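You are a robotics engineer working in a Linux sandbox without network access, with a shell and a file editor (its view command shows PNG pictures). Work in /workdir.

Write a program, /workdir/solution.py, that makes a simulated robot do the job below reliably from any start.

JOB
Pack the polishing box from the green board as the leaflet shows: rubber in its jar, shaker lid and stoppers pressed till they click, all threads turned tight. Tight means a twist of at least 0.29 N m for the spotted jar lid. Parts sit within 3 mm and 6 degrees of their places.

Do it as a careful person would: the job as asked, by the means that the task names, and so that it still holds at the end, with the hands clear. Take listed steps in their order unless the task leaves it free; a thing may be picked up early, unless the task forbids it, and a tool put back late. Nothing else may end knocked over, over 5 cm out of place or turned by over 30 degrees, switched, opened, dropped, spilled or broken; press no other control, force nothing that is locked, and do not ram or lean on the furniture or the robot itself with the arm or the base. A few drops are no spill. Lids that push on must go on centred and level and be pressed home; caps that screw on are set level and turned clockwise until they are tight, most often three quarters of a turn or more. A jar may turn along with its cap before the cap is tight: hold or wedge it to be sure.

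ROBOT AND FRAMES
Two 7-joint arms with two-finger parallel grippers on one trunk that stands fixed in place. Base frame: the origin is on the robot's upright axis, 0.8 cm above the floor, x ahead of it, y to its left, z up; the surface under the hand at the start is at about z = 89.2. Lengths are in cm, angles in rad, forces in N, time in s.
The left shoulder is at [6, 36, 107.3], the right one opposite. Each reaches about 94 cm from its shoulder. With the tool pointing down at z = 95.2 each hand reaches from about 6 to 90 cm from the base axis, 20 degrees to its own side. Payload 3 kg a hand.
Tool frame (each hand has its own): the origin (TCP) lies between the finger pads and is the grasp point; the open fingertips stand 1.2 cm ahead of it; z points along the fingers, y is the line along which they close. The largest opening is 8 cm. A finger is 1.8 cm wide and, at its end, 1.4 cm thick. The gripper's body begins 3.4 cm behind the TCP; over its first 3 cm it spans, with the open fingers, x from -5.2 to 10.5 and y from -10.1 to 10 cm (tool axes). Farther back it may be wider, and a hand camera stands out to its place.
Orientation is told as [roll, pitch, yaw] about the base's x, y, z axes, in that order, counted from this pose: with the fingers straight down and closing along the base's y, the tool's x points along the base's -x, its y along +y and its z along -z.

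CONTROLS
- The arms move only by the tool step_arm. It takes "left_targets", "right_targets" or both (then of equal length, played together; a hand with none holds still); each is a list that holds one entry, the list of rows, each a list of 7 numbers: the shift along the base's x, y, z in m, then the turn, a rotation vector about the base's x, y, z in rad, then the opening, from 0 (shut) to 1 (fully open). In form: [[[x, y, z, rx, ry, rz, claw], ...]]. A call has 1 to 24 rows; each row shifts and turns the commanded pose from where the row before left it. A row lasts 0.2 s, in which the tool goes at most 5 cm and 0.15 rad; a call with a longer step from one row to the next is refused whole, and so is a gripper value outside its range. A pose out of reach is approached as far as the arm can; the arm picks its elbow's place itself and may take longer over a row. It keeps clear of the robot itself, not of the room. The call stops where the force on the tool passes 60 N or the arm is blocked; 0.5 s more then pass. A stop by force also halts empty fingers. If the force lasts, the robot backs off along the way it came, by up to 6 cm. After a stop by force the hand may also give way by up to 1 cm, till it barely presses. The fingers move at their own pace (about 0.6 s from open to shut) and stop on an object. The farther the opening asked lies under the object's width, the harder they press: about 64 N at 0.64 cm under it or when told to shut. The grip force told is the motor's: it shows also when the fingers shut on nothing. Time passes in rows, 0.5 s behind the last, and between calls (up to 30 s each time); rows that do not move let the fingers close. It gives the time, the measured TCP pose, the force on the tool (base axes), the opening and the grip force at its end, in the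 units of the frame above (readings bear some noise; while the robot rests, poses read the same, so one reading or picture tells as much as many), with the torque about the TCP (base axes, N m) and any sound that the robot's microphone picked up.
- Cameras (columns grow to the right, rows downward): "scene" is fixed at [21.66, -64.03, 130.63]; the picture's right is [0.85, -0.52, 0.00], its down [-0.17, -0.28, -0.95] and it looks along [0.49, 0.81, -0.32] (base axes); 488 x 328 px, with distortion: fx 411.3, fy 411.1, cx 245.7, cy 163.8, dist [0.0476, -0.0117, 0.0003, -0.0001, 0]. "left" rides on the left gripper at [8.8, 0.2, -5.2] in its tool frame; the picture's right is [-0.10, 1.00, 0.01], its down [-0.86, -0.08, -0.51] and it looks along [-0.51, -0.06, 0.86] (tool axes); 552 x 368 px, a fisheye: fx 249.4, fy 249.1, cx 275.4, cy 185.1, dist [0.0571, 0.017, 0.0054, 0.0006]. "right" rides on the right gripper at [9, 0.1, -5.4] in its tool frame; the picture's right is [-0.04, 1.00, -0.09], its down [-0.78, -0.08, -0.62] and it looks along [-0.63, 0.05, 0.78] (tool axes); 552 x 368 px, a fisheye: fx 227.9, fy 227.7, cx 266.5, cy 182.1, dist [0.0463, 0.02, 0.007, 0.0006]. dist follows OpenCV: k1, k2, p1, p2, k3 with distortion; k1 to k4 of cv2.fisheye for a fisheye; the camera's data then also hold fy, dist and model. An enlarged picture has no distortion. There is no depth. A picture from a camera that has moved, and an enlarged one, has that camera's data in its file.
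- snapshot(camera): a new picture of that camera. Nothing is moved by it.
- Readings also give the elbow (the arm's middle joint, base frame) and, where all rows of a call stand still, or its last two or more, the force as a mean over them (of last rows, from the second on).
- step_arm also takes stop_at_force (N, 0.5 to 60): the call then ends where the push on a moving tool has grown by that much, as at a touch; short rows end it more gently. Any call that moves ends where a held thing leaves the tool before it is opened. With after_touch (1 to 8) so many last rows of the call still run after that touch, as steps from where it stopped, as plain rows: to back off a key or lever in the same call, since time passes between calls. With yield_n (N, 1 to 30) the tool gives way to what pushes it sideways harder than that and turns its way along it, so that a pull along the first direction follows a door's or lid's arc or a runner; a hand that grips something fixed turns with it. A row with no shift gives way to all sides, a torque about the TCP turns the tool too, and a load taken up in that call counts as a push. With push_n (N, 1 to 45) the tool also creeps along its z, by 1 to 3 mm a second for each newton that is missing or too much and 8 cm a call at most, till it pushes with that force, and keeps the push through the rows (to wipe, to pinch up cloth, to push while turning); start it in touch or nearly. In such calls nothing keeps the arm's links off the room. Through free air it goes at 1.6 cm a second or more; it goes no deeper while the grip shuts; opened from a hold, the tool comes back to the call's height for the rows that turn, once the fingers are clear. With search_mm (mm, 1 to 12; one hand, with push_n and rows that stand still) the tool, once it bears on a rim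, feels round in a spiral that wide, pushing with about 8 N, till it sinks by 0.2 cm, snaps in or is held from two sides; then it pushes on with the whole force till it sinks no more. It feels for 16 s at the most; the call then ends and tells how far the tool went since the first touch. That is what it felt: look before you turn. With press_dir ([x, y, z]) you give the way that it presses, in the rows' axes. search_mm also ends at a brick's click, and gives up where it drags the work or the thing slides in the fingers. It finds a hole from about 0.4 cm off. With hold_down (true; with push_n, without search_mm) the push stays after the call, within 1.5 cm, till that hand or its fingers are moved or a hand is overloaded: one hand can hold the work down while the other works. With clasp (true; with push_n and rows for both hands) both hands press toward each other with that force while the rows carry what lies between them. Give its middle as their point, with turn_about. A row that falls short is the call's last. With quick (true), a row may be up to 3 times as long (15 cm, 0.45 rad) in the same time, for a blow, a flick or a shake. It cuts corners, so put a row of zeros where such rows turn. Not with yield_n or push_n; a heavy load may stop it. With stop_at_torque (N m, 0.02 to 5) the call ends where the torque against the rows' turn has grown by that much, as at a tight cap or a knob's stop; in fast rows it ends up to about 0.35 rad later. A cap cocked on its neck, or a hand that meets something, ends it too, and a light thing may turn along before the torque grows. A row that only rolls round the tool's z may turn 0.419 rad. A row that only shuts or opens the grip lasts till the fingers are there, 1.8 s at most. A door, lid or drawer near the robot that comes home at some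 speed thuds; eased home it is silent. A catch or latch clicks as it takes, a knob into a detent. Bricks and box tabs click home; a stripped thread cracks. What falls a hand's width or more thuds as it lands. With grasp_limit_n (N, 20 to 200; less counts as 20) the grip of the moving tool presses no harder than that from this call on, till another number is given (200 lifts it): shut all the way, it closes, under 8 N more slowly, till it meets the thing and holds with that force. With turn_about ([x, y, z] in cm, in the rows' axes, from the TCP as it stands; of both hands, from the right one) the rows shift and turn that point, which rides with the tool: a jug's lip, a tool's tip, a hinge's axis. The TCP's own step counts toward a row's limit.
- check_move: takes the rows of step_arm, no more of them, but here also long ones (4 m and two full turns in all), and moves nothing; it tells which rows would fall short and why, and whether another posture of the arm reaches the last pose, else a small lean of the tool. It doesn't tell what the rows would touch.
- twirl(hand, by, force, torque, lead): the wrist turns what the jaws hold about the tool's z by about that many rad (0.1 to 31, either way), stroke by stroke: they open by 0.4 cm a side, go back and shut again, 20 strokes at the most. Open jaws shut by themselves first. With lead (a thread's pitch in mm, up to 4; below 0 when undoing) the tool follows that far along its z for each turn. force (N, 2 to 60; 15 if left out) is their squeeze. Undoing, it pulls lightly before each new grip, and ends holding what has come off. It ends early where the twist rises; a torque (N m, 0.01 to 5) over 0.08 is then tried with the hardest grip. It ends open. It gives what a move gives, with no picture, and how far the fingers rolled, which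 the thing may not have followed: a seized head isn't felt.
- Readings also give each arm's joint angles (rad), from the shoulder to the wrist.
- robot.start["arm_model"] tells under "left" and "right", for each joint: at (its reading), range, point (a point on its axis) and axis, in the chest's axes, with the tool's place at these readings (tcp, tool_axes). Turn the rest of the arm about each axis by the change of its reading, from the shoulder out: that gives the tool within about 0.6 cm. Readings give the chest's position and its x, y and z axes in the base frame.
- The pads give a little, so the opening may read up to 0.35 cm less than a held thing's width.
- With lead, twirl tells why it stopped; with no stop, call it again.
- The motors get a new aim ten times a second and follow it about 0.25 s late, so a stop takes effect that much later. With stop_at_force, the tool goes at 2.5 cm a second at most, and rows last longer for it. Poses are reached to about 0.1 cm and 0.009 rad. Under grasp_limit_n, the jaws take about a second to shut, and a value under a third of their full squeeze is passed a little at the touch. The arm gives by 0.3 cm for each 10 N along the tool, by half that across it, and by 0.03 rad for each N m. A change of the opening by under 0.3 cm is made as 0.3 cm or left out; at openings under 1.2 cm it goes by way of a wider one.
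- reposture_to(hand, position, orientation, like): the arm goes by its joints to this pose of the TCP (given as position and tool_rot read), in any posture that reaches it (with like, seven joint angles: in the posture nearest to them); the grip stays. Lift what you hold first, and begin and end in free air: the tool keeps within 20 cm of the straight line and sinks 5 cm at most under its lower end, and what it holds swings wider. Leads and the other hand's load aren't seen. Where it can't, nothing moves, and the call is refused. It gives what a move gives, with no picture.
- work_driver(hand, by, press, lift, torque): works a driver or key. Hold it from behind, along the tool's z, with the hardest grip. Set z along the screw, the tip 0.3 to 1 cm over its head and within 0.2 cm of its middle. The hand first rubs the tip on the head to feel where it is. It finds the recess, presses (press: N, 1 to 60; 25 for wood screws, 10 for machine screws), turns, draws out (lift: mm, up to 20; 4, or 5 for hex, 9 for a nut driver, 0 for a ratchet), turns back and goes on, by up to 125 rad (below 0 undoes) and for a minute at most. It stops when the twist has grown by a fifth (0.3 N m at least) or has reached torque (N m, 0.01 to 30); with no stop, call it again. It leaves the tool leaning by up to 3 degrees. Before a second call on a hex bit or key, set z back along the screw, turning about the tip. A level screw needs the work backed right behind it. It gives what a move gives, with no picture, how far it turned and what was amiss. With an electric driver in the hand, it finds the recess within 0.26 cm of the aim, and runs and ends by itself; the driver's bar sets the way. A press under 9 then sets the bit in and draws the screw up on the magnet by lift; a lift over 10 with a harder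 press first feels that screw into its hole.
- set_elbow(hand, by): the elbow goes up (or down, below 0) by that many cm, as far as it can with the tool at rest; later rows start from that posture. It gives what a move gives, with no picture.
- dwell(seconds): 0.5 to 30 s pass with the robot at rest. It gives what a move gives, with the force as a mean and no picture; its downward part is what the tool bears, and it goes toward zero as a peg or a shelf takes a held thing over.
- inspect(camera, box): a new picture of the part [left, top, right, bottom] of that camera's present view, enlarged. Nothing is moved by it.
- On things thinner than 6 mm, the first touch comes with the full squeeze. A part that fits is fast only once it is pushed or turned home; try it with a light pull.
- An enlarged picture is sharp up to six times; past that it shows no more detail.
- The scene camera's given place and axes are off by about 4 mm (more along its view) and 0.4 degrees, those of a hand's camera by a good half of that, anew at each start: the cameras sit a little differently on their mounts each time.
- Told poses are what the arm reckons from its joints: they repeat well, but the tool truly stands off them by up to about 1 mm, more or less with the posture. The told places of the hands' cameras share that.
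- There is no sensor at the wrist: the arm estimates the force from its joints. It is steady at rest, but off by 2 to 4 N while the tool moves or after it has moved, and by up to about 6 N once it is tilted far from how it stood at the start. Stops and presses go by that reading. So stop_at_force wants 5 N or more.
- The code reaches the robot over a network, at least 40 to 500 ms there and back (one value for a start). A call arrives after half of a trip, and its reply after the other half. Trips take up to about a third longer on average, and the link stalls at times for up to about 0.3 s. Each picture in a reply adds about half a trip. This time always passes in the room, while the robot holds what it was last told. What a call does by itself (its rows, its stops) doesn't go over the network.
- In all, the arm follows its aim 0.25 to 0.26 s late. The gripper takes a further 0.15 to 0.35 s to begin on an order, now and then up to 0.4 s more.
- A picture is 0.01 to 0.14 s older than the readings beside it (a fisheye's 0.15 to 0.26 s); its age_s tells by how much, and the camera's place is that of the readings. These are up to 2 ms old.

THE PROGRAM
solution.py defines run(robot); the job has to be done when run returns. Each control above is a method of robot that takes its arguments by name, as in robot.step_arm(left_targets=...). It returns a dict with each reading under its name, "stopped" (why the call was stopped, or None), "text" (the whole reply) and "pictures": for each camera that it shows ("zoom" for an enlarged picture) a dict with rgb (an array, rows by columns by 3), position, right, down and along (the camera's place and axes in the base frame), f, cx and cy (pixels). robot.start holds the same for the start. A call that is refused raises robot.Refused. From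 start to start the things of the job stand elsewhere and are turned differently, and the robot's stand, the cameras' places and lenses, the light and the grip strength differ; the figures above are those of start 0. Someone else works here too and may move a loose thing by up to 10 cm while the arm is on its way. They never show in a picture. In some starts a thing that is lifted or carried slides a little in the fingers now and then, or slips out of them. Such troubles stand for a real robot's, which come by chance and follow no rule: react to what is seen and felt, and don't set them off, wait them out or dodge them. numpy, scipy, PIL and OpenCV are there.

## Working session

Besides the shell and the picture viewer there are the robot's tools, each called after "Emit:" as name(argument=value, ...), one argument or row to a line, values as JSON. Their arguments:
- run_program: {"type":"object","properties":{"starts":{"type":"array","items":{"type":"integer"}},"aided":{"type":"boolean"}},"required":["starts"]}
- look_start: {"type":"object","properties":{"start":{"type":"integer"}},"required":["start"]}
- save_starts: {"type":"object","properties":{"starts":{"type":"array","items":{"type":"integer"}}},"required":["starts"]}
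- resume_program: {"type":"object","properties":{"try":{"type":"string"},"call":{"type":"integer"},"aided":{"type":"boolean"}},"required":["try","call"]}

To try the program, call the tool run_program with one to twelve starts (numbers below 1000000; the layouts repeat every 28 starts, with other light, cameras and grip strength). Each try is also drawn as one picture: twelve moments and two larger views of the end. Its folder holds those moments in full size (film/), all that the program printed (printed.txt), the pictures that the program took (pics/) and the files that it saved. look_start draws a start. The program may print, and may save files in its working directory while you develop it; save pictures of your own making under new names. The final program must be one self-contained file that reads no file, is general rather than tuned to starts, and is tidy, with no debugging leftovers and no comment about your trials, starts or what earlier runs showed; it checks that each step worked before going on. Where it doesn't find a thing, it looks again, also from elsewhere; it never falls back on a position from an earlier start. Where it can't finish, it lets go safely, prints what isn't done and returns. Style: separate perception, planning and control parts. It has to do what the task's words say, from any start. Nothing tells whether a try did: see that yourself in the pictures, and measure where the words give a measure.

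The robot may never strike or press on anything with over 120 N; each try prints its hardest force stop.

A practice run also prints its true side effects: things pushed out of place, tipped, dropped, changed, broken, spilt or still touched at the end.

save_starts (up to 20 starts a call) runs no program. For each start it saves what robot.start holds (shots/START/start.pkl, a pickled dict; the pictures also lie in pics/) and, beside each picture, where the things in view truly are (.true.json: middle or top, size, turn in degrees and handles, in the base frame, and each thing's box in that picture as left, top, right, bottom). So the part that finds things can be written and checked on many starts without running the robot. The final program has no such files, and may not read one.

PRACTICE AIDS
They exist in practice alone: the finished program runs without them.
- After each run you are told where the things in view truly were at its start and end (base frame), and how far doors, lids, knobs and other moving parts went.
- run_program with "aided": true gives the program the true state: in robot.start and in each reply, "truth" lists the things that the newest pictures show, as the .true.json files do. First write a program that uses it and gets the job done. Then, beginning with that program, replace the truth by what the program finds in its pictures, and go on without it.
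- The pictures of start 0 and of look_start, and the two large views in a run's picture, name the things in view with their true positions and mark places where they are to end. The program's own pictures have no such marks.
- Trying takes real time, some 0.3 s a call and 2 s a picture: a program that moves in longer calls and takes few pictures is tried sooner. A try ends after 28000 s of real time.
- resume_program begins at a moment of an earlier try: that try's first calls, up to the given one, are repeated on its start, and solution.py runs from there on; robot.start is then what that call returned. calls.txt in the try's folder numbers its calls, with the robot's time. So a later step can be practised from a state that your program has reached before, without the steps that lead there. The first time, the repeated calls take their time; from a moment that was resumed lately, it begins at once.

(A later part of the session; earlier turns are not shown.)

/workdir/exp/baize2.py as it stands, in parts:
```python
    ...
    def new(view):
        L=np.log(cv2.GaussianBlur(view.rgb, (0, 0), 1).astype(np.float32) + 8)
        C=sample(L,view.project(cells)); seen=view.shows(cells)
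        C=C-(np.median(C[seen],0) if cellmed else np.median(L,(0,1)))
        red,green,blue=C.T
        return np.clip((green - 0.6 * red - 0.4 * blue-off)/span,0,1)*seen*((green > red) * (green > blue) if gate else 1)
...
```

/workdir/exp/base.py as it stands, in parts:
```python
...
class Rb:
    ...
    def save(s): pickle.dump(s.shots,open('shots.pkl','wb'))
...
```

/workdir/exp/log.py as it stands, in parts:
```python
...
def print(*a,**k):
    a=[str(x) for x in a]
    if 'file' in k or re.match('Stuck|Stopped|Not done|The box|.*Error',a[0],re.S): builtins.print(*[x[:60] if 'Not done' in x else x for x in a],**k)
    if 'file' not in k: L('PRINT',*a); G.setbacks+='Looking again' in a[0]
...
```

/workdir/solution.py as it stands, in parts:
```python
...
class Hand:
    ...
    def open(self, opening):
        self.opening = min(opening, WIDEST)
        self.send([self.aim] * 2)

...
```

Emit:
run_program(
  starts=[212,213,214,215,216,217,218,219,220,221,222,223],
)

```text
start 212: the program ran to its end; ended at 1258 s after 616 calls; force stops 0; side effects: none; picture: runs/065_start212/film.png
truly, at the start (base frame, cm): stone polish bottle middle [58.2, -37.0, 97.0], turned -39.0 degrees; stone spirit bottle middle [52.5, -45.5, 97.0], turned -152.0 degrees; stone oil bottle middle [49.9, -41.4, 97.0], turned 37.0 degrees; small rubber jar middle [76.6, -9.1, 95.5], turned 63.0 degrees; small polishing rubber middle [71.1, 13.1, 93.6], turned 19.0 degrees; pumice shaker middle [68.2, 2.4, 94.3], turned -122.0 degrees; short polish brush middle [66.7, 7.2, 98.4], turned 30.0 degrees; shellac stick middle [50.2, -32.9, 92.7], turned 95.0 degrees; small cork block middle [40.5, -39.4, 94.3], turned 147.0 degrees; cork stopper middle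 [38.8, -30.0, 92.0], turned 91.0 degrees; cork stopper middle [44.5, -32.0, 93.6], turned 82.0 degrees; cork stopper middle [39.8, -20.5, 92.0], turned -69.0 degrees; spotted jar lid middle [90.5, -1.2, 91.6], turned 101.0 degrees; shaker lid middle [76.1, 3.4, 92.6], turned -128.0 degrees; fitted polishing box middle [61.8, -19.4, 94.6], turned -119.0 degrees; baize work board middle [61.9, -19.5, 92.8], turned -119.0 degrees
truly, at the end (base frame, cm): stone polish bottle middle [69.5, -14.7, 98.2], turned -19.0 degrees; stone spirit bottle middle [65.9, -21.2, 98.2], turned -121.0 degrees; stone oil bottle middle [62.5, -27.0, 98.2], turned 57.0 degrees; small rubber jar middle [62.2, -11.3, 97.7], turned -95.0 degrees; small polishing rubber middle [61.9, -11.5, 97.4], turned 168.0 degrees; pumice shaker middle [58.3, -16.9, 96.9], turned -153.0 degrees; short polish brush middle [61.0, -30.6, 99.5], turned 1.0 degrees; shellac stick middle [57.1, -28.4, 96.7], turned -30.0 degrees; small cork block middle [54.5, -23.5, 96.7], turned -120.0 degrees; cork stopper middle [65.9, -21.2, 103.2], turned 141.0 degrees; cork stopper middle [69.5, -14.7, 103.2], turned 92.0 degrees; cork stopper middle [62.5, -27.0, 103.2], turned -120.0 degrees; spotted jar lid middle [62.2, -11.3, 100.7], turned 35.0 degrees; shaker lid middle [58.3, -16.9, 98.9], turned -68.0 degrees
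Looking again: the jar is not where it was.
The box is packed.

start 213: the program ran to its end; ended at 1014 s after 538 calls; force stops 0; side effects: none; picture: runs/065_start213/film.png
truly, at the start (base frame, cm): stone polish bottle middle [62.1, -28.3, 95.6], turned -65.0 degrees; stone spirit bottle middle [60.3, -36.6, 95.6], turned 148.0 degrees; stone oil bottle middle [46.1, -10.8, 95.6], turned -74.0 degrees; small rubber jar middle [74.8, 7.7, 94.1], turned 88.0 degrees; small polishing rubber middle [68.2, 16.9, 93.4], turned 40.0 degrees; pumice shaker middle [63.2, 17.7, 92.9], turned -146.0 degrees; short polish brush middle [59.8, 20.0, 97.0], turned 57.0 degrees; shellac stick middle [52.3, -25.2, 91.3], turned 118.0 degrees; small cork block middle [53.5, -39.4, 90.8], turned 180.0 degrees; cork stopper middle [44.7, -16.4, 91.8], turned 20.0 degrees; cork stopper middle [52.4, -31.1, 91.8], turned 47.0 degrees; cork stopper middle [38.0, -31.6, 90.6], turned 166.0 degrees; spotted jar lid middle [78.1, 20.4, 90.8], turned 102.0 degrees; shaker lid middle [69.6, 28.0, 90.0], turned 56.0 degrees; checked polishing rubber middle [79.2, 28.3, 91.7]; fitted polishing box middle [60.5, -6.9, 93.2], turned -108.0 degrees
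truly, at the end (base frame, cm): stone polish bottle middle [67.1, -0.8, 96.8], turned -2.0 degrees; stone spirit bottle middle [64.9, -7.8, 96.8], turned 173.0 degrees; stone oil bottle middle [62.8, -14.1, 96.8], turned -81.0 degrees; small rubber jar middle [59.1, 1.1, 96.3], turned 48.0 degrees; small polishing rubber middle [59.2, 0.9, 96.0], turned -75.0 degrees; pumice shaker middle [56.5, -5.4, 95.5], turned 146.0 degrees; short polish brush middle [61.9, -18.0, 98.1], turned 119.0 degrees; shellac stick middle [57.7, -16.8, 95.3], turned 72.0 degrees; small cork block middle [54.1, -12.4, 95.3], turned -107.0 degrees; cork stopper middle [62.8, -14.1, 101.8], turned 92.0 degrees; cork stopper middle [67.1, -0.8, 101.8], turned 70.0 degrees; cork stopper middle [64.9, -7.8, 101.8], turned -142.0 degrees; spotted jar lid middle [59.1, 1.1, 99.3], turned -110.0 degrees; shaker lid middle [56.5, -5.4, 97.5], turned 19.0 degrees
The box is packed.

start 214: the program ran to its end; ended at 1198 s after 607 calls; force stops 0; side effects: none; picture: runs/065_start214/film.png
truly, at the start (base frame, cm): stone polish bottle middle [65.0, -17.3, 95.6], turned -15.0 degrees; stone spirit bottle middle [65.9, -29.5, 95.6], turned -140.0 degrees; stone oil bottle middle [58.4, -17.3, 95.6], turned -151.0 degrees; small rubber jar middle [71.3, 17.6, 94.1], turned 107.0 degrees; small polishing rubber middle [67.5, 25.6, 93.4], turned 143.0 degrees; pumice shaker middle [58.2, 19.4, 92.9], turned 113.0 degrees; short polish brush middle [59.3, 28.3, 97.0], turned -102.0 degrees; shellac stick middle [51.9, -15.2, 91.3], turned 139.0 degrees; small cork block middle [51.6, -24.0, 92.9], turned 177.0 degrees; cork stopper middle [43.1, -9.7, 90.4],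 turned 135.0 degrees; cork stopper middle [42.8, -27.8, 90.6], turned -28.0 degrees; cork stopper middle [37.4, -19.4, 90.6], turned 70.0 degrees; spotted jar lid middle [85.0, 26.1, 90.2], turned -34.0 degrees; shaker lid middle [73.8, 25.0, 91.2], turned -131.0 degrees; checked polishing rubber middle [78.2, 37.4, 91.7]; fitted polishing box middle [61.2, 1.4, 93.2], turned -105.0 degrees
truly, at the end (base frame, cm): stone polish bottle middle [67.5, 7.8, 96.8], turned 31.0 degrees; stone spirit bottle middle [65.6, 0.8, 96.8], turned -86.0 degrees; stone oil bottle middle [63.8, -5.7, 96.8], turned -153.0 degrees; small rubber jar middle [59.3, 9.4, 96.3], turned 53.0 degrees; small polishing rubber middle [59.1, 9.4, 96.0], turned 75.0 degrees; pumice shaker middle [57.1, 2.7, 95.5], turned 0.0 degrees; short polish brush middle [63.1, -9.7, 98.1], turned 148.0 degrees; shellac stick middle [58.8, -8.6, 95.3], turned 165.0 degrees; small cork block middle [55.0, -4.4, 95.3], turned -105.0 degrees; cork stopper middle [67.5, 7.8, 101.8], turned 76.0 degrees; cork stopper middle [63.8, -5.7, 101.8], turned -145.0 degrees; cork stopper middle [65.6, 0.8, 101.8], turned 136.0 degrees; spotted jar lid middle [59.3, 9.4, 99.3], turned -67.0 degrees; shaker lid middle [57.1, 2.7, 97.5], turned 174.0 degrees
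The box is packed.

start 215: the program ran to its end; ended at 1121 s after 516 calls; force stops 0; side effects: none; picture: runs/065_start215/film.png
truly, at the start (base frame, cm): stone polish bottle middle [67.7, -23.9, 96.8], turned 120.0 degrees; stone spirit bottle middle [63.8, -37.8, 92.7], turned 163.0 degrees; stone oil bottle middle [63.9, -16.2, 96.8], turned -139.0 degrees; small rubber jar middle [81.1, 15.1, 95.3], turned -23.0 degrees; small polishing rubber middle [67.3, 18.4, 94.6], turned 33.0 degrees; pumice shaker middle [90.1, 25.0, 92.9], turned -112.0 degrees; short polish brush middle [66.1, 28.5, 98.2], turned 108.0 degrees; shellac stick middle [56.5, -12.0, 92.6], turned 136.0 degrees; small cork block middle [52.8, -22.1, 94.1], turned -175.0 degrees; cork stopper middle [45.1, -13.9, 91.8], turned 31.0 degrees; cork stopper middle [46.4, -8.6, 91.8], turned 74.0 degrees; cork stopper middle [43.7, -20.3, 91.8], turned -21.0 degrees; spotted jar lid middle [78.1, 25.4, 92.6], turned -55.0 degrees; shaker lid middle [71.5, 36.7, 91.3], turned -85.0 degrees; fitted polishing box middle [66.1, 1.5, 94.4], turned -109.0 degrees; checked polishing rubber middle [85.7, 36.3, 93.0]
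truly, at the end (base frame, cm): stone polish bottle middle [72.7, 7.4, 98.0], turned 21.0 degrees; stone spirit bottle middle [70.4, 0.7, 98.0], turned 88.0 degrees; stone oil bottle middle [68.2, -5.8, 98.0], turned -118.0 degrees; small rubber jar middle [64.9, 9.6, 97.5], turned 166.0 degrees; small polishing rubber middle [64.9, 9.5, 97.2], turned -99.0 degrees; pumice shaker middle [62.1, 3.3, 96.7], turned -61.0 degrees; short polish brush middle [67.2, -9.6, 99.3], turned 148.0 degrees; shellac stick middle [63.1, -8.3, 96.5], turned -19.0 degrees; small cork block middle [59.5, -3.8, 96.5], turned -109.0 degrees; cork stopper middle [72.7, 7.4, 103.0], turned -68.0 degrees; cork stopper middle [68.2, -5.8, 103.0], turned 24.0 degrees; cork stopper middle [70.4, 0.7, 103.0], turned 50.0 degrees; spotted jar lid middle [64.9, 9.6, 100.6], turned -15.0 degrees; shaker lid middle [62.1, 3.3, 98.7], turned -175.0 degrees
The box is packed.

start 216: the program ran to its end; ended at 1313 s after 636 calls; force stops 0; side effects: none; picture: runs/065_start216/film.png
truly, at the start (base frame, cm): stone polish bottle middle [61.5, -2.0, 95.8], turned 165.0 degrees; stone spirit bottle middle [64.0, -9.9, 95.8], turned 53.0 degrees; stone oil bottle middle [45.3, -8.8, 95.8], turned 118.0 degrees; small rubber jar middle [69.5, 36.3, 94.3], turned -147.0 degrees; small polishing rubber middle [68.5, 42.8, 93.7], turned -125.0 degrees; pumice shaker middle [60.8, 53.4, 91.9], turned 83.0 degrees; short polish brush middle [55.3, 44.2, 97.2], turned 50.0 degrees; shellac stick middle [55.3, 1.1, 91.6], turned 76.0 degrees; small cork block middle [50.9, -8.8, 93.1], turned 33.0 degrees; cork stopper middle [50.3, 3.6, 92.4], turned 134.0 degrees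; cork stopper middle [40.2, 2.2, 90.8], turned 98.0 degrees; cork stopper middle [70.7, -7.0, 92.0], turned 90.0 degrees; spotted jar lid middle [62.2, 45.4, 91.6], turned 7.0 degrees; shaker lid middle [81.3, 52.5, 90.3], turned -96.0 degrees; fitted polishing box middle [60.9, 17.9, 93.4], turned -97.0 degrees; baize work board middle [61.1, 17.8, 91.6], turned -97.0 degrees
truly, at the end (base frame, cm): stone polish bottle middle [66.2, 25.1, 97.0], turned -175.0 degrees; stone spirit bottle middle [65.3, 17.8, 97.0], turned 96.0 degrees; stone oil bottle middle [64.5, 11.2, 97.0], turned 151.0 degrees; small rubber jar middle [57.8, 25.5, 96.5], turned 153.0 degrees; small polishing rubber middle [57.7, 25.3, 96.3], turned 164.0 degrees; pumice shaker middle [56.6, 18.7, 95.7], turned 16.0 degrees; short polish brush middle [64.4, 7.2, 98.3], turned -7.0 degrees; shellac stick middle [60.1, 7.7, 95.5], turned 82.0 degrees; small cork block middle [55.7, 11.3, 95.5], turned 83.0 degrees; cork stopper middle [66.2, 25.1, 102.0], turned -175.0 degrees; cork stopper middle [64.5, 11.2, 102.0], turned -173.0 degrees; cork stopper middle [65.3, 17.8, 102.0], turned 43.0 degrees; spotted jar lid middle [57.8, 25.5, 99.6], turned 66.0 degrees; shaker lid middle [56.6, 18.7, 97.8], turned -112.0 degrees
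The box is packed.

start 217: the program ran to its end; ended at 1111 s after 585 calls; force stops 0; side effects: none; picture: runs/065_start217/film.png
truly, at the start (base frame, cm): stone polish bottle middle [63.1, -29.5, 95.6], turned -124.0 degrees; stone spirit bottle middle [55.8, -35.7, 95.6], turned -170.0 degrees; stone oil bottle middle [55.5, -29.5, 95.6], turned -83.0 degrees; small rubber jar middle [78.8, 2.1, 94.1], turned 96.0 degrees; small polishing rubber middle [65.8, 8.7, 93.5], turned 39.0 degrees; pumice shaker middle [76.0, 21.3, 91.7], turned 76.0 degrees; short polish brush middle [67.3, 15.7, 97.0], turned 143.0 degrees; shellac stick middle [50.8, -23.7, 91.4], turned 125.0 degrees; small cork block middle [49.5, -35.5, 92.9], turned 52.0 degrees; cork stopper middle [44.5, -17.9, 91.8], turned -177.0 degrees; cork stopper middle [40.4, -34.4, 90.6], turned -29.0 degrees; cork stopper middle [35.5, -27.0, 90.6], turned -118.0 degrees; spotted jar lid middle [74.0, 11.7, 91.4], turned -85.0 degrees; shaker lid middle [87.4, 5.3, 91.0], turned 69.0 degrees; fitted polishing box middle [62.0, -10.8, 93.2], turned -120.0 degrees; baize work board middle [62.2, -10.9, 91.4], turned -120.0 degrees
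truly, at the end (base frame, cm): stone polish bottle middle [69.8, -6.2, 96.8], turned -65.0 degrees; stone spirit bottle middle [66.1, -12.6, 96.8], turned -151.0 degrees; stone oil bottle middle [62.8, -18.3, 96.8], turned -61.0 degrees; small rubber jar middle [62.5, -2.7, 96.3], turned -49.0 degrees; small polishing rubber middle [62.3, -2.3, 96.1], turned 31.0 degrees; pumice shaker middle [58.5, -8.4, 95.5], turned 23.0 degrees; short polish brush middle [61.0, -21.9, 98.1], turned -158.0 degrees; shellac stick middle [57.2, -19.8, 95.3], turned 149.0 degrees; small cork block middle [54.7, -14.8, 95.3], turned 60.0 degrees; cork stopper middle [69.8, -6.2, 101.8], turned 105.0 degrees; cork stopper middle [62.8, -18.3, 101.8], turned -178.0 degrees; cork stopper middle [66.1, -12.6, 101.8], turned 92.0 degrees; spotted jar lid middle [62.5, -2.7, 99.4], turned 9.0 degrees; shaker lid middle [58.5, -8.4, 97.6], turned 148.0 degrees
The box is packed.

start 218: the program ran to its end; ended at 978 s after 543 calls; force stops 0; side effects: none; picture: runs/065_start218/film.png
truly, at the start (base frame, cm): stone polish bottle middle [73.6, -15.8, 96.3], turned -1.0 degrees; stone spirit bottle middle [68.6, -27.0, 96.3], turned 120.0 degrees; stone oil bottle middle [43.0, -8.8, 91.9], turned -108.0 degrees; small rubber jar middle [78.9, 18.5, 94.8], turned 118.0 degrees; small polishing rubber middle [72.6, 27.6, 94.1], turned -26.0 degrees; pumice shaker middle [66.5, 22.2, 93.6], turned -151.0 degrees; short polish brush middle [67.3, 29.5, 97.7], turned -111.0 degrees; shellac stick middle [58.4, -15.5, 92.0], turned 140.0 degrees; small cork block middle [59.2, -24.6, 93.6], turned -95.0 degrees; cork stopper middle [45.7, -22.0, 91.3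], turned 57.0 degrees; cork stopper middle [50.6, -26.6, 91.2], turned -24.0 degrees; cork stopper middle [53.3, -3.9, 92.5], turned -32.0 degrees; spotted jar lid middle [91.5, 30.2, 90.9], turned -89.0 degrees; shaker lid middle [78.4, 39.9, 90.7], turned -66.0 degrees; fitted polishing box middle [68.1, 2.6, 93.9], turned -107.0 degrees; baize work board middle [68.3, 2.5, 92.1], turned -107.0 degrees
truly, at the end (base frame, cm): stone polish bottle middle [74.7, 8.7, 97.5], turned -89.0 degrees; stone spirit bottle middle [72.5, 1.7, 97.5], turned 33.0 degrees; stone oil bottle middle [70.5, -4.6, 97.5], turned -129.0 degrees; small rubber jar middle [66.7, 10.6, 97.0], turned 44.0 degrees; small polishing rubber middle [66.6, 10.3, 96.7], turned -176.0 degrees; pumice shaker middle [64.3, 4.0, 96.2], turned 121.0 degrees; short polish brush middle [69.7, -8.6, 98.8], turned -70.0 degrees; shellac stick middle [65.6, -7.3, 96.0], turned -17.0 degrees; small cork block middle [61.8, -3.0, 96.0], turned -108.0 degrees; cork stopper middle [72.5, 1.7, 102.5], turned 120.0 degrees; cork stopper middle [70.5, -4.6, 102.5], turned -76.0 degrees; cork stopper middle [74.7, 8.7, 102.5], turned -79.0 degrees; spotted jar lid middle [66.7, 10.6, 100.0], turned -152.0 degrees; shaker lid middle [64.3, 4.0, 98.2], turned 6.0 degrees
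Looking again: the shaker is not where it was.
The box is packed.

start 219: the program ran to its end; ended at 1144 s after 587 calls; force stops 0; side effects: none; picture: runs/065_start219/film.png
truly, at the start (base frame, cm): stone polish bottle middle [67.1, -20.1, 96.9], turned -47.0 degrees; stone spirit bottle middle [68.5, -25.0, 96.9], turned -85.0 degrees; stone oil bottle middle [59.0, -13.9, 96.9], turned 52.0 degrees; small rubber jar middle [73.2, 17.6, 95.4], turned 143.0 degrees; small polishing rubber middle [84.7, 26.2, 93.5], turned -98.0 degrees; pumice shaker middle [67.0, 22.0, 94.2], turned -119.0 degrees; short polish brush middle [59.6, 28.1, 98.3], turned -5.0 degrees; shellac stick middle [54.1, -13.6, 92.6], turned 146.0 degrees; small cork block middle [47.6, -29.1, 92.1], turned 123.0 degrees; cork stopper middle [46.5, -8.1, 93.1], turned 80.0 degrees; cork stopper middle [42.7, -23.7, 93.1], turned 9.0 degrees; cork stopper middle [63.8, -30.5, 91.9], turned 99.0 degrees; spotted jar lid middle [77.5, 28.9, 92.2], turned -171.0 degrees; shaker lid middle [65.2, 38.6, 91.3], turned -42.0 degrees; fitted polishing box middle [61.9, 1.2, 94.5], turned -104.0 degrees; baize work board middle [62.1, 1.1, 92.7], turned -104.0 degrees
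truly, at the end (base frame, cm): stone polish bottle middle [68.2, 7.6, 98.1], turned -41.0 degrees; stone spirit bottle middle [66.3, 0.6, 98.1], turned -60.0 degrees; stone oil bottle middle [64.6, -6.0, 98.1], turned 58.0 degrees; small rubber jar middle [60.0, 9.2, 97.6], turned 105.0 degrees; small polishing rubber middle [59.8, 9.1, 97.3], turned 130.0 degrees; pumice shaker middle [57.9, 2.4, 96.8], turned 147.0 degrees; short polish brush middle [63.9, -9.9, 99.4], turned -125.0 degrees; shellac stick middle [59.8, -8.8, 96.6], turned 166.0 degrees; small cork block middle [55.8, -4.8, 96.6], turned 76.0 degrees; cork stopper middle [68.2, 7.6, 103.1], turned 74.0 degrees; cork stopper middle [66.3, 0.6, 103.1], turned 35.0 degrees; cork stopper middle [64.6, -6.0, 103.1], turned 155.0 degrees; spotted jar lid middle [60.0, 9.2, 100.6], turned -27.0 degrees; shaker lid middle [57.9, 2.4, 98.8], turned -156.0 degrees
Looking again: the rubber is not where it was.
The box is packed.

start 220: the program ran to its end; ended at 1131 s after 575 calls; force stops 0; side effects: none; picture: runs/065_start220/film.png
truly, at the start (base frame, cm): stone polish bottle middle [73.5, -19.9, 95.7], turned -145.0 degrees; stone spirit bottle middle [74.5, -24.5, 95.7], turned 34.0 degrees; stone oil bottle middle [66.3, -15.5, 95.7], turned -144.0 degrees; small rubber jar middle [77.1, 18.5, 94.2], turned 139.0 degrees; small polishing rubber middle [81.5, 30.5, 92.3], turned -164.0 degrees; pumice shaker middle [66.3, 21.1, 93.0], turned -101.0 degrees; short polish brush middle [61.4, 27.8, 97.1], turned -115.0 degrees; shellac stick middle [60.8, -14.6, 91.4], turned 151.0 degrees; small cork block middle [62.5, -26.4, 93.0], turned -38.0 degrees; cork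 stopper middle [59.6, -21.9, 91.9], turned -81.0 degrees; cork stopper middle [48.2, -16.0, 90.7], turned -73.0 degrees; cork stopper middle [47.0, -26.0, 90.7], turned 136.0 degrees; spotted jar lid middle [70.1, 35.5, 90.3], turned -94.0 degrees; shaker lid middle [67.8, 27.2, 91.3], turned 138.0 degrees; fitted polishing box middle [65.9, 1.2, 93.3], turned -100.0 degrees; baize work board middle [66.1, 1.2, 91.5], turned -100.0 degrees
truly, at the end (base frame, cm): stone polish bottle middle [71.7, 8.1, 96.9], turned 121.0 degrees; stone spirit bottle middle [70.3, 0.8, 96.9], turned 156.0 degrees; stone oil bottle middle [69.2, -5.8, 96.9], turned 109.0 degrees; small rubber jar middle [63.5, 8.9, 96.4], turned 88.0 degrees; small polishing rubber middle [63.4, 8.8, 96.1], turned 136.0 degrees; pumice shaker middle [61.8, 2.2, 95.6], turned -61.0 degrees; short polish brush middle [69.0, -9.7, 98.2], turned -64.0 degrees; shellac stick middle [64.7, -9.0, 95.4], turned -10.0 degrees; small cork block middle [60.4, -5.2, 95.4], turned 80.0 degrees; cork stopper middle [71.7, 8.1, 101.9], turned -20.0 degrees; cork stopper middle [69.2, -5.8, 101.9], turned -173.0 degrees; cork stopper middle [70.3, 0.8, 101.9], turned 160.0 degrees; spotted jar lid middle [63.5, 8.9, 99.4], turned -64.0 degrees; shaker lid middle [61.8, 2.2, 97.6], turned 79.0 degrees
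Looking again: the oil bottle slipped out.
Looking again: the stopper slipped out.
The box is packed.

start 221: the program ran to its end; ended at 1050 s after 507 calls; force stops 0; side effects: none; picture: runs/065_start221/film.png
truly, at the start (base frame, cm): stone polish bottle middle [61.5, -25.9, 95.2], turned -17.0 degrees; stone spirit bottle middle [56.1, -4.8, 95.2], turned 175.0 degrees; stone oil bottle middle [49.8, -16.1, 94.0], turned -77.0 degrees; small rubber jar middle [83.4, 14.3, 93.7], turned 107.0 degrees; small polishing rubber middle [78.4, 34.4, 91.8], turned 102.0 degrees; pumice shaker middle [69.4, 19.4, 92.5], turned -93.0 degrees; short polish brush middle [68.9, 26.1, 96.5], turned 79.0 degrees; shellac stick middle [62.6, -17.3, 91.0], turned 6.0 degrees; small cork block middle [53.6, -26.2, 92.0], turned -76.0 degrees; cork stopper middle [70.8, -31.0, 90.2], turned -21.0 degrees; cork stopper middle [71.4, -15.8, 91.4], turned 107.0 degrees; cork stopper middle [76.5, -27.7, 90.2], turned -110.0 degrees; spotted jar lid middle [78.6, 24.4, 91.0], turned -88.0 degrees; shaker lid middle [90.4, 22.1, 90.9], turned -94.0 degrees; fitted polishing box middle [70.6, 1.1, 92.8], turned -108.0 degrees; baize work board middle [70.8, 1.1, 91.0], turned -108.0 degrees
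truly, at the end (base frame, cm): stone polish bottle middle [77.1, 7.3, 96.4], turned 130.0 degrees; stone spirit bottle middle [74.5, 0.4, 96.4], turned -64.0 degrees; stone oil bottle middle [72.4, -5.8, 96.4], turned -76.0 degrees; small rubber jar middle [68.9, 9.4, 95.9], turned -110.0 degrees; small polishing rubber middle [69.1, 9.5, 95.6], turned -15.0 degrees; pumice shaker middle [66.3, 3.0, 95.1], turned -141.0 degrees; short polish brush middle [71.5, -9.9, 97.7], turned -70.0 degrees; shellac stick middle [67.3, -8.4, 94.9], turned 71.0 degrees; small cork block middle [63.8, -3.9, 94.9], turned -109.0 degrees; cork stopper middle [77.1, 7.3, 101.4], turned 100.0 degrees; cork stopper middle [72.4, -5.8, 101.4], turned 149.0 degrees; cork stopper middle [74.5, 0.4, 101.4], turned 82.0 degrees; spotted jar lid middle [68.9, 9.4, 99.0], turned -154.0 degrees; shaker lid middle [66.3, 3.0, 97.1], turned 117.0 degrees
The box is packed.

start 222: the program ran to its end; ended at 1081 s after 550 calls; force stops 0; side effects: none; picture: runs/065_start222/film.png
truly, at the start (base frame, cm): stone polish bottle middle [45.5, -10.9, 95.4], turned 102.0 degrees; stone spirit bottle middle [68.6, -9.7, 95.4], turned 171.0 degrees; stone oil bottle middle [58.0, -14.4, 95.4], turned 27.0 degrees; small rubber jar middle [75.1, 30.4, 93.9], turned 11.0 degrees; small polishing rubber middle [86.0, 38.0, 92.0], turned -30.0 degrees; pumice shaker middle [65.8, 46.8, 91.5], turned -152.0 degrees; short polish brush middle [60.7, 40.2, 96.8], turned -104.0 degrees; shellac stick middle [56.8, -5.3, 91.1], turned 51.0 degrees; small cork block middle [70.8, -15.0, 92.7], turned -27.0 degrees; cork stopper middle [47.6, 7.8, 90.4], turned 136.0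 degrees; cork stopper middle [49.3, 2.1, 91.6], turned 94.0 degrees; cork stopper middle [43.5, -3.3, 90.3], turned 72.0 degrees; spotted jar lid middle [64.2, 31.6, 91.2], turned 142.0 degrees; shaker lid middle [80.0, 35.5, 91.0], turned -94.0 degrees; fitted polishing box middle [63.8, 13.4, 93.0], turned -102.0 degrees; baize work board middle [64.0, 13.4, 91.2], turned -102.0 degrees
truly, at the end (base frame, cm): stone polish bottle middle [69.8, 20.1, 96.6], turned 139.0 degrees; stone spirit bottle middle [68.2, 13.0, 96.6], turned 74.0 degrees; stone oil bottle middle [66.7, 6.4, 96.6], turned 71.0 degrees; small rubber jar middle [61.6, 21.2, 96.1], turned -67.0 degrees; small polishing rubber middle [61.6, 21.1, 95.8], turned -166.0 degrees; pumice shaker middle [59.8, 14.6, 95.3], turned 136.0 degrees; short polish brush middle [66.2, 2.5, 97.9], turned -164.0 degrees; shellac stick middle [62.0, 3.4, 95.1], turned 78.0 degrees; small cork block middle [58.0, 7.4, 95.1], turned 78.0 degrees; cork stopper middle [68.2, 13.0, 101.6], turned 17.0 degrees; cork stopper middle [69.8, 20.1, 101.6], turned 51.0 degrees; cork stopper middle [66.7, 6.4, 101.6], turned 107.0 degrees; spotted jar lid middle [61.6, 21.2, 99.1], turned -157.0 degrees; shaker lid middle [59.8, 14.6, 97.4], turned -137.0 degrees
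Looking again: the rubber is not where it was.
Looking again: the oil bottle slipped out.
The box is packed.

start 223: the program ran to its end; ended at 1006 s after 536 calls; force stops 0; side effects: none; picture: runs/065_start223/film.png
truly, at the start (base frame, cm): stone polish bottle middle [78.8, -3.7, 96.0], turned -73.0 degrees; stone spirit bottle middle [76.6, -12.4, 96.0], turned 111.0 degrees; stone oil bottle middle [71.6, -0.5, 96.0], turned -72.0 degrees; small rubber jar middle [76.8, 49.5, 93.3], turned 138.0 degrees; small polishing rubber middle [68.7, 34.2, 93.8], turned -4.0 degrees; pumice shaker middle [84.3, 33.5, 93.3], turned -46.0 degrees; short polish brush middle [64.7, 40.3, 97.3], turned 170.0 degrees; shellac stick middle [64.8, -4.5, 91.7], turned 142.0 degrees; small cork block middle [68.4, -13.3, 93.3], turned 24.0 degrees; cork stopper middle [54.6, -9.6, 92.2], turned -137.0 degrees; cork stopper middle [59.3, -16.3, 90.9], turned 179.0 degrees; cork stopper middle [63.9, -10.7, 92.2], turned -125.0 degrees; spotted jar lid middle [92.8, 40.8, 90.6], turned 6.0 degrees; shaker lid middle [78.7, 41.7, 91.6], turned 46.0 degrees; fitted polishing box middle [71.2, 14.9, 93.6], turned -101.0 degrees; baize work board middle [71.4, 14.8, 91.8], turned -101.0 degrees
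truly, at the end (base frame, cm): stone polish bottle middle [77.0, 21.7, 97.2], turned -144.0 degrees; stone spirit bottle middle [75.7, 14.5, 97.2], turned 150.0 degrees; stone oil bottle middle [74.4, 8.0, 97.2], turned -73.0 degrees; small rubber jar middle [68.9, 22.8, 96.7], turned 80.0 degrees; small polishing rubber middle [69.1, 22.9, 96.4], turned 7.0 degrees; pumice shaker middle [67.1, 16.0, 95.9], turned 33.0 degrees; short polish brush middle [74.0, 4.0, 98.5], turned 50.0 degrees; shellac stick middle [69.8, 4.8, 95.7], turned -10.0 degrees; small cork block middle [65.7, 8.7, 95.7], turned 79.0 degrees; cork stopper middle [75.7, 14.5, 102.2], turned -83.0 degrees; cork stopper middle [74.4, 8.0, 102.2], turned -165.0 degrees; cork stopper middle [77.0, 21.7, 102.2], turned -105.0 degrees; spotted jar lid middle [68.9, 22.8, 99.7], turned -149.0 degrees; shaker lid middle [67.1, 16.0, 97.9], turned 46.0 degrees
The box is packed.
```

```bash
cd /workdir && cat > /tmp/end2.py <<'EOF'
import numpy as np
# polish, spirit, oil, jar, rubber, shaker, brush, stick, block, stoppers (polish, spirit, oil), jar lid, shaker lid ; yaw of stick, block, jar, lid
D={212:([61.8,-19.4,94.6],[[69.5,-14.7,98.2],[65.9,-21.2,98.2],[62.5,-27,98.2],[62.2,-11.3,97.7],[61.9,-11.5,97.4],[58.3,-16.9,96.9],[61,-30.6,99.5],[57.1,-28.4,96.7],[54.5,-23.5,96.7],[69.5,-14.7,103.2],[65.9,-21.2,103.2],[62.5,-27,103.2],[62.2,-11.3,100.7],[58.3,-16.9,98.9]],(-30,-120,-95,35)),
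213:([60.5,-6.9,93.2],[[67.1,-.8,96.8],[64.9,-7.8,96.8],[62.8,-14.1,96.8],[59.1,1.1,96.3],[59.2,.9,96],[56.5,-5.4,95.5],[61.9,-18,98.1],[57.7,-16.8,95.3],[54.1,-12.4,95.3],[67.1,-.8,101.8],[64.9,-7.8,101.8],[62.8,-14.1,101.8],[59.1,1.1,99.3],[56.5,-5.4,97.5]],(72,-107,48,-110)),
214:([61.2,1.4,93.2],[[67.5,7.8,96.8],[65.6,.8,96.8],[63.8,-5.7,96.8],[59.3,9.4,96.3],[59.1,9.4,96],[57.1,2.7,95.5],[63.1,-9.7,98.1],[58.8,-8.6,95.3],[55,-4.4,95.3],[67.5,7.8,101.8],[65.6,.8,101.8],[63.8,-5.7,101.8],[59.3,9.4,99.3],[57.1,2.7,97.5]],(165,-105,53,-67)),
215:([66.1,1.5,94.4],[[72.7,7.4,98],[70.4,.7,98],[68.2,-5.8,98],[64.9,9.6,97.5],[64.9,9.5,97.2],[62.1,3.3,96.7],[67.2,-9.6,99.3],[63.1,-8.3,96.5],[59.5,-3.8,96.5],[72.7,7.4,103],[70.4,.7,103],[68.2,-5.8,103],[64.9,9.6,100.6],[62.1,3.3,98.7]],(-19,-109,166,-15)),
216:([60.9,17.9,93.4],[[66.2,25.1,97],[65.3,17.8,97],[64.5,11.2,97],[57.8,25.5,96.5],[57.7,25.3,96.3],[56.6,18.7,95.7],[64.4,7.2,98.3],[60.1,7.7,95.5],[55.7,11.3,95.5],[66.2,25.1,102],[65.3,17.8,102],[64.5,11.2,102],[57.8,25.5,99.6],[56.6,18.7,97.8]],(82,83,153,66)),
217:([62,-10.8,93.2],[[69.8,-6.2,96.8],[66.1,-12.6,96.8],[62.8,-18.3,96.8],[62.5,-2.7,96.3],[62.3,-2.3,96.1],[58.5,-8.4,95.5],[61,-21.9,98.1],[57.2,-19.8,95.3],[54.7,-14.8,95.3],[69.8,-6.2,101.8],[66.1,-12.6,101.8],[62.8,-18.3,101.8],[62.5,-2.7,99.4],[58.5,-8.4,97.6]],(149,60,-49,9)),
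218:([68.1,2.6,93.9],[[74.7,8.7,97.5],[72.5,1.7,97.5],[70.5,-4.6,97.5],[66.7,10.6,97],[66.6,10.3,96.7],[64.3,4,96.2],[69.7,-8.6,98.8],[65.6,-7.3,96],[61.8,-3,96],[74.7,8.7,102.5],[72.5,1.7,102.5],[70.5,-4.6,102.5],[66.7,10.6,100],[64.3,4,98.2]],(-17,-108,44,-152)),
219:([61.9,1.2,94.5],[[68.2,7.6,98.1],[66.3,.6,98.1],[64.6,-6,98.1],[60,9.2,97.6],[59.8,9.1,97.3],[57.9,2.4,96.8],[63.9,-9.9,99.4],[59.8,-8.8,96.6],[55.8,-4.8,96.6],[68.2,7.6,103.1],[66.3,.6,103.1],[64.6,-6,103.1],[60,9.2,100.6],[57.9,2.4,98.8]],(166,76,105,-27)),
220:([65.9,1.2,93.3],[[71.7,8.1,96.9],[70.3,.8,96.9],[69.2,-5.8,96.9],[63.5,8.9,96.4],[63.4,8.8,96.1],[61.8,2.2,95.6],[69,-9.7,98.2],[64.7,-9,95.4],[60.4,-5.2,95.4],[71.7,8.1,101.9],[70.3,.8,101.9],[69.2,-5.8,101.9],[63.5,8.9,99.4],[61.8,2.2,97.6]],(-10,80,88,-64)),
221:([70.6,1.1,92.8],[[77.1,7.3,96.4],[74.5,.4,96.4],[72.4,-5.8,96.4],[68.9,9.4,95.9],[69.1,9.5,95.6],[66.3,3,95.1],[71.5,-9.9,97.7],[67.3,-8.4,94.9],[63.8,-3.9,94.9],[77.1,7.3,101.4],[74.5,.4,101.4],[72.4,-5.8,101.4],[68.9,9.4,99],[66.3,3,97.1]],(71,-109,-110,-154)),
222:([63.8,13.4,93],[[69.8,20.1,96.6],[68.2,13,96.6],[66.7,6.4,96.6],[61.6,21.2,96.1],[61.6,21.1,95.8],[59.8,14.6,95.3],[66.2,2.5,97.9],[62,3.4,95.1],[58,7.4,95.1],[69.8,20.1,101.6],[68.2,13,101.6],[66.7,6.4,101.6],[61.6,21.2,99.1],[59.8,14.6,97.4]],(78,78,-67,-157)),
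223:([71.2,14.9,93.6],[[77,21.7,97.2],[75.7,14.5,97.2],[74.4,8,97.2],[68.9,22.8,96.7],[69.1,22.9,96.4],[67.1,16,95.9],[74,4,98.5],[69.8,4.8,95.7],[65.7,8.7,95.7],[77,21.7,102.2],[75.7,14.5,102.2],[74.4,8,102.2],[68.9,22.8,99.7],[67.1,16,97.9]],(-10,79,80,-149))}
P=np.array([[-7.8,4.4],[-.5,4.4],[6.2,4.4],[-7.2,-3.8],[-.3,-4.2],[10.2,4.8],[10.2,.4],[7.2,-4.4]]); P=P[[0,1,2,3,3,4,5,6,7,0,1,2,3,4]]@[1,1j]
H=np.array([3.6,3.6,3.6,3.1,2.9,2.3,4.9,2.1,2.1,8.6,8.6,8.6,6.2,4.3]); m=np.arange(14)!=4
for s,(B,E,Y) in D.items():
    E=np.array(E,float); q=E[:,:2]@[1,1j]; a,b=P-P[m].mean(),q-q[m].mean(); r=(b*a.conj())[m].sum(); r/=abs(r); e=abs(b-a*r); yaw=np.degrees(np.angle(r))
    c=q[m].mean()-P[m].mean()*r
    print(s,'xy mm: rigid %.1f, rubber-from-place %.1f, rubber-from-jar %.1f; z mm %.1f; stick %.1f deg, block %.1f deg; box moved %.1f cm'%(10*e[m].max(),10*e[4],10*abs(q[4]-q[3]),10*abs(E[:,2]-B[2]-H).max(),(Y[0]-yaw+45)%90-45,(Y[1]-yaw+90)%180-90,abs(c-complex(*B[:2]))))
EOF
python /tmp/end2.py; python /tmp/end.py; ls runs/065_start217/film; ./py - <<'EOF'
from PIL import Image
W=Image.new('RGB',(4*420,3*330))
for k,s in enumerate(range(212,224)):
    import glob
    f=sorted(glob.glob(f'runs/065_start{s}/film/*'))[-1]
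    W.paste(Image.open(f).convert('RGB').resize((420,330)),(k%4*420,k//4*330))
W.save('pics/a.png')
EOF
grep -n "RUBBER" solution.py
```

```text
212 xy mm: rigid 1.3, rubber-from-place 3.5, rubber-from-jar 3.6; z mm 1.0; stick -0.1 deg, block -0.1 deg; box moved 0.0 cm
213 xy mm: rigid 1.1, rubber-from-place 2.4, rubber-from-jar 2.2; z mm 1.0; stick -0.2 deg, block 0.8 deg; box moved 0.0 cm
214 xy mm: rigid 1.1, rubber-from-place 2.5, rubber-from-jar 2.0; z mm 1.0; stick 0.0 deg, block 0.0 deg; box moved 0.1 cm
215 xy mm: rigid 1.2, rubber-from-place 1.3, rubber-from-jar 1.0; z mm 1.0; stick 0.2 deg, block 0.2 deg; box moved 0.1 cm
216 xy mm: rigid 1.0, rubber-from-place 2.6, rubber-from-jar 2.2; z mm 1.0; stick -1.3 deg, block -0.3 deg; box moved 0.1 cm
217 xy mm: rigid 1.1, rubber-from-place 3.6, rubber-from-jar 4.5; z mm 1.0; stick -0.7 deg, block 0.3 deg; box moved 0.1 cm
218 xy mm: rigid 1.0, rubber-from-place 2.8, rubber-from-jar 3.2; z mm 1.0; stick 0.3 deg, block -0.7 deg; box moved 0.1 cm
219 xy mm: rigid 1.2, rubber-from-place 2.3, rubber-from-jar 2.2; z mm 1.0; stick 0.5 deg, block 0.5 deg; box moved 0.0 cm
220 xy mm: rigid 1.1, rubber-from-place 1.1, rubber-from-jar 1.4; z mm 1.0; stick -0.0 deg, block -0.0 deg; box moved 0.1 cm
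221 xy mm: rigid 1.6, rubber-from-place 1.3, rubber-from-jar 2.2; z mm 1.0; stick -0.0 deg, block -0.0 deg; box moved 0.5 cm
222 xy mm: rigid 1.0, rubber-from-place 1.8, rubber-from-jar 1.0; z mm 1.0; stick 0.5 deg, block 0.5 deg; box moved 0.0 cm
223 xy mm: rigid 1.3, rubber-from-place 3.0, rubber-from-jar 2.2; z mm 1.0; stick 0.9 deg, block -0.1 deg; box moved 0.1 cm
188 worst xy mm: rigid parts 1.5, rubber 1.1; worst z mm 1.0
189 worst xy mm: rigid parts 1.2, rubber 1.5; worst z mm 1.0
190 worst xy mm: rigid parts 0.7, rubber 1.0; worst z mm 1.0
191 worst xy mm: rigid parts 1.5, rubber 1.5; worst z mm 1.0
192 worst xy mm: rigid parts 1.0, rubber 0.6; worst z mm 1.0
193 worst xy mm: rigid parts 1.5, rubber 2.4; worst z mm 1.0
194 worst xy mm: rigid parts 1.3, rubber 2.3; worst z mm 1.0
195 worst xy mm: rigid parts 1.1, rubber 1.5; worst z mm 1.0
196 worst xy mm: rigid parts 1.5, rubber 1.0; worst z mm 0.0
197 worst xy mm: rigid parts 1.0, rubber 2.0; worst z mm 1.0
198 worst xy mm: rigid parts 1.4, rubber 1.6; worst z mm 1.0
00_0s.png
01_43s.png
02_69s.png
03_143s.png
04_198s.png
05_249s.png
06_351s.png
07_443s.png
08_629s.png
09_872s.png
10_968s.png
11_1111s.png
503:RUBBER = Kind("rubber", Lathe([(0, 0), (1.5, 0, ""), (1.65, 1.0, ""), (1.38, 2.8, ""), (1.38, 5.4, ""), (0, 5.4, "")]),
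568:    [Step(RUBBER, JAR, 0.33, 6.5, 3.4)],
597:                                              BRUSH, RUBBER, STOPPER, STOPPER, STOPPER)]
1057:                elif self.kind is RUBBER:
1069:        outside = sample(view.stencil(pose.apply(RUBBER.look.skin), 0.4), pixels) == 0
2324:        covered = [RUBBER] + [step.host for step in scene.done]
```

```bash
cd /workdir; sed -n 440,600p solution.py
```

```text
    offsets: tuple = (0.0,)
    flat: float = 0.0
    cost: float = 0.0
    frame: Pose = None


class Kind:
    """One sort of part: its solid, what shows of it, how it can lie and how it can be held."""

    def __init__(self, name, shape, bands, tilts=(0, 90), look=None, clarity=0.65, squeeze=45, soft=False):
        self.name, self.shape, self.bands, self.look, self.clarity = name, shape, bands, look or shape, clarity
        self.squeeze, self.soft = squeeze, soft
        self.rests = [turn(np.radians(tilt) * X) for tilt in tilts]

    @property
    def safe_rests(self):
        """The ways in which the part may be put down: lying, or upright if it is not slender."""
        stands = self.shape.height < 6 * self.shape.radius
        return [rest for rest in self.rests if abs(rest[2, 2]) < 0.1 or (stands and rest[2, 2] > 0.9)]

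    @cached_property
    def grasps(self):
        grasps, skin, pitches = [], self.shape.skin[::5], np.radians(np.arange(-180, 180, 7.5))
        for band in self.bands:
            frame = band.frame or Pose(-self.shape.height / 2 * Z)
            face = grid(steps(-band.flat, band.flat, 0.1), [0], steps(*band.span, 0.05))
            boxes = np.array(HAND_BOXES + finger_boxes(band.width + 0.2)) + 0.07 * np.array([[-1], [1]])
            for height, offset, pitch in itertools.product(band.heights, band.offsets, pitches):
                axes = turn(pitch * Y) @ DOWN
                tool = Pose(height * Z + np.copysign(offset, pitch) * X - PAD_MIDDLE * axes[:, 2], axes)
                touched = face[(abs(tool.local(face) - PAD_MIDDLE * Z) < PAD_HALF).all(1)]
                contact = min(norm(np.ptp(touched, axis=0)), 1.7) if len(touched) else 0
                points = (frame * tool).local(skin)[:, None]
                if contact > 0.5 and not ((points > boxes[:, 0]) & (points < boxes[:, 1])).all(-1).any():
                    grasps.append(Grasp(frame * tool, band.width, band.cost + 0.8 / contact + 0.4 * offset))
        return grasps


def ends(length, radius, heights):
    """The band between the ends of a round part, by which it can be taken when it lies along a wall."""
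    return Band(length, (-0.7 * radius, 0.7 * radius), heights, flat=0.7 * radius, cost=1.0, frame=LENGTHWISE)


def bottle(name, r, paint):
    return Kind(name, Lathe([(0, 0), (r - 0.17, 0, paint), (r, 0.17, paint), (r, 2.4, paint), (r, 6.0, ""),
                             (r, 6.4, paint), (0.95, 8.0, paint), (0.95, 8.5, paint), (1.03, 8.6, paint),
                             (1.03, 9.8, paint), (0.58, 9.8, paint, LINE), (0.58, 8.2, ""), (0, 8.2, "")]),
                [Band(2.06, (8.6, 9.8), (9.2, 9.45)), Band(2 * r, (0.2, 6.4), (3.5, 5.6, 6.2), cost=0.2),
                 Band(2 * r, (0.2, 6.4), (1.2,), cost=1.0)])


def lid(name, r, height, paint, side, top, heights, clarity):
    return Kind(name, Lathe([(0, 0), (r - 0.2, 0, paint, LINE), (r, 0, paint), (r, height - 0.1, side),
                             (r - 0.05, height, paint, LINE), (0, height, top)]),
                [Band(2 * r, (0, height), (*heights, *(height - h for h in heights)), (0.0, 0.45))],
                tilts=(0, 180, 90), clarity=clarity)


JAR = Kind("jar", Lathe([(0, 0), (2.9, 0, ""), (2.9, 3.6, ""), (2.5, 5.0, ""), (2.8, 5.35, ""), (2.5, 5.5, ""),
                         (2.5, 6.8, ""), (0, 6.8, "")]),
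           [Band(5.0, (5.6, 6.8), (6.6, 6.9)), Band(5.8, (0.2, 3.6), (2.8,), cost=0.5), ends(6.8, 2.5, (1.9,))],
           look=Lathe([(2.5, 5.3), (2.82, 5.3, "red"), (2.82, 5.4, "red"), (2.5, 5.5, "red"), (2.5, 5.25, "red"),
                       (2.6, 5.25, "")], height=6.8))
RUBBER = Kind("rubber", Lathe([(0, 0), (1.5, 0, ""), (1.65, 1.0, ""), (1.38, 2.8, ""), (1.38, 5.4, ""), (0, 5.4, "")]),
              [Band(2.76, (3.0, 5.4), (4.5, 4.8))],
              look=Lathe([(0, 0), (1.45, 0, "cloth"), (1.62, 0.3, "cloth"), (1.65, 1.2, "cloth"), (1.45, 2.4, "cloth"),
                          (1.0, 3.9, "cloth"), (1.55, 4.8, "frill"), (1.55, 5.1, "frill"), (0, 4.9, "frill")],
                         height=5.4),
              clarity=0.37, squeeze=25, soft=True)
JAR_LID = lid("spotted jar lid", 2.8, 1.4, "red", "red", "spotted", (1.1, 1.3, 1.5), 0.6)
SHAKER = Kind("shaker", Lathe([(0, 0), (1.57, 0, "tin"), (1.75, 0.22, ""), (1.75, 3.4, "yellow"), (1.75, 3.7, "tin"),
                               (1.57, 3.7, "tin"), (1.57, 4.3, "tin"), (1.5, 4.4, "tin"), (0, 4.4, "tin")]),
              [Band(3.5, (0, 3.7), (3.4, 3.75)), ends(4.4, 1.5, (0.3, 1.0))], squeeze=32)
SHAKER_LID = lid("shaker lid", 1.85, 1.1, "tin", "", "tin", (1.05, 1.25, 1.42), 0.7)
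STICK = Kind("shellac stick", Brick((1.3, 1.3, 6.0), 0.05, "amber"),
             [Band(1.3, (0, 6), (5.0, 5.5, 5.9), (0.0, 0.45, 0.8), 0.65),
              Band(1.3, (0, 6), (3.5, 4.8, 6.0), (0.95,), 0.65),
              Band(6.0, (-0.65, 0.65), (0.45, 0.95), flat=0.65, frame=LENGTHWISE)], tilts=(90, 0))
BLOCK = Kind("cork block", Brick((6.6, 2.6, 4.4), 0.2, "cork"),
             [Band(2.6, (0.2, 4.2), (3.5, 3.8, 4.1), (0.0, 2.0), 3.1),
              Band(6.6, (0.2, 4.2), (3.8, 4.15), (0.0, 0.3), 1.1, 0.4, Pose(-2.2 * Z, turn(np.pi / 2 * Z))),
              Band(4.4, (-1.1, 1.1), (0.3,), (0.0, 2.0), 3.1, 0.4, LENGTHWISE)])
BLOCK.rests.append(turn(np.pi / 2 * Y))
POLISH = bottle("polish bottle", 2.3, "brown")
SPIRIT = bottle("spirit bottle", 2.0, "blue")
OIL = bottle("oil bottle", 1.7, "cream")
STOPPER = Kind("stopper", Lathe([(0, 0), (0.43, 0, "cork"), (0.55, 0.15, "cork"), (0.55, 1.0, "cork", LINE),
                                 (1.05, 1.0, "black", LINE), (1.05, 2.08, "black"), (0.98, 2.2, "black", LINE),
                                 (0, 2.2, "black")]),
               [Band(2.1, (1.0, 2.15), (0.75, 1.1, 1.6, 2.05, 2.3), (0.0, 0.4)), ends(2.2, 0.5, (0.2, 0.55))],
               tilts=(0, 180, 90, 60), clarity=0.6, squeeze=22)
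BRUSH = Kind("brush", Lathe([(0, 0), (0.42, 0, "handle"), (0.45, 3.8, "handle"), (0.65, 5.5, "handle"),
                             (0.65, 8.3, "handle"), (0.68, 8.35, ""), (0.68, 9.5, "brass"), (0.9, 10.7, "bristle"),
                             (0.3, 12.4, "bristle"), (0, 12.4, "bristle")]),
             [Band(1.33, (5.5, 9.5), (6.6, 7.6, 8.4, 8.85), (0.0, 0.4, 0.8))])


@dataclass(eq=False)
class Step:
    """One step of the leaflet: a part goes into a pocket, or onto the part that stands there.

    foot is the height of the part's foot above the pocket's floor, depth how far it slides
    in, and short how far above its place it may be let go.
    """
    kind: Kind
    host: Kind = None
    foot: float = 0.0
    depth: float = None
    short: float = 0.0
    finish: str = None

    def __post_init__(self):
        self.pocket = POCKETS[(self.host or self.kind).name]
        self.depth = self.depth or DECK - self.pocket.height
        self.name = self.kind.name + (f" of the {self.host.name}" if self.kind is STOPPER else "")
        self.place = Pose([*self.pocket.centre, self.pocket.height + self.foot + self.kind.shape.height / 2])

    @cached_property
    def top(self):
        """The level top of the part once it is packed."""
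        shape = self.kind.shape
        size = np.ptp(shape.skin[shape.skin[:, 2] > shape.height / 2 - 0.01, :2], axis=0)
        height = self.place.p[2] + shape.height / 2
        return Level(self.pocket.centre, size[:1] if isinstance(shape, Lathe) else size, height)


GROUPS = [
    [Step(JAR)],
    [Step(RUBBER, JAR, 0.33, 6.5, 3.4)],
    [Step(JAR_LID, JAR, 6.08, 0.72, finish="screw")],
    [Step(SHAKER)],
    [Step(SHAKER_LID, SHAKER, 3.85, 0.55, 0.15, "press")],
    [Step(STICK)],
    [Step(BLOCK)],
    [Step(kind) for kind in (POLISH, SPIRIT, OIL)],
    [Step(STOPPER, kind, 9.0, 0.8, 0.25, "press") for kind in (POLISH, SPIRIT, OIL)],
    [Step(BRUSH)],
]
STEPS = [step for group in GROUPS for step in group]


@dataclass(eq=False)
class Part:
    """A part, the step that has packed it, how often it was carried, and the tool poses at which that went wrong."""
    kind: Kind
    pose: Pose = None
    packed: Step = None
    carries: int = 0
    mishaps: tuple = ()


class Scene:
    """What is known of the table: the poses of board and box, the parts, and points on other things."""

    def __init__(self):
        self.board = self.box = Pose([60, 0, BOARD_HEIGHT], turn(-np.pi / 2 * Z))
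        self.parts = [Part(kind) for kind in (SPIRIT, OIL, POLISH, JAR_LID, BLOCK, STICK, SHAKER, JAR, SHAKER_LID,
                                              BRUSH, RUBBER, STOPPER, STOPPER, STOPPER)]
        self.leaflet = None
        self.clutter = np.zeros((0, 3))
```

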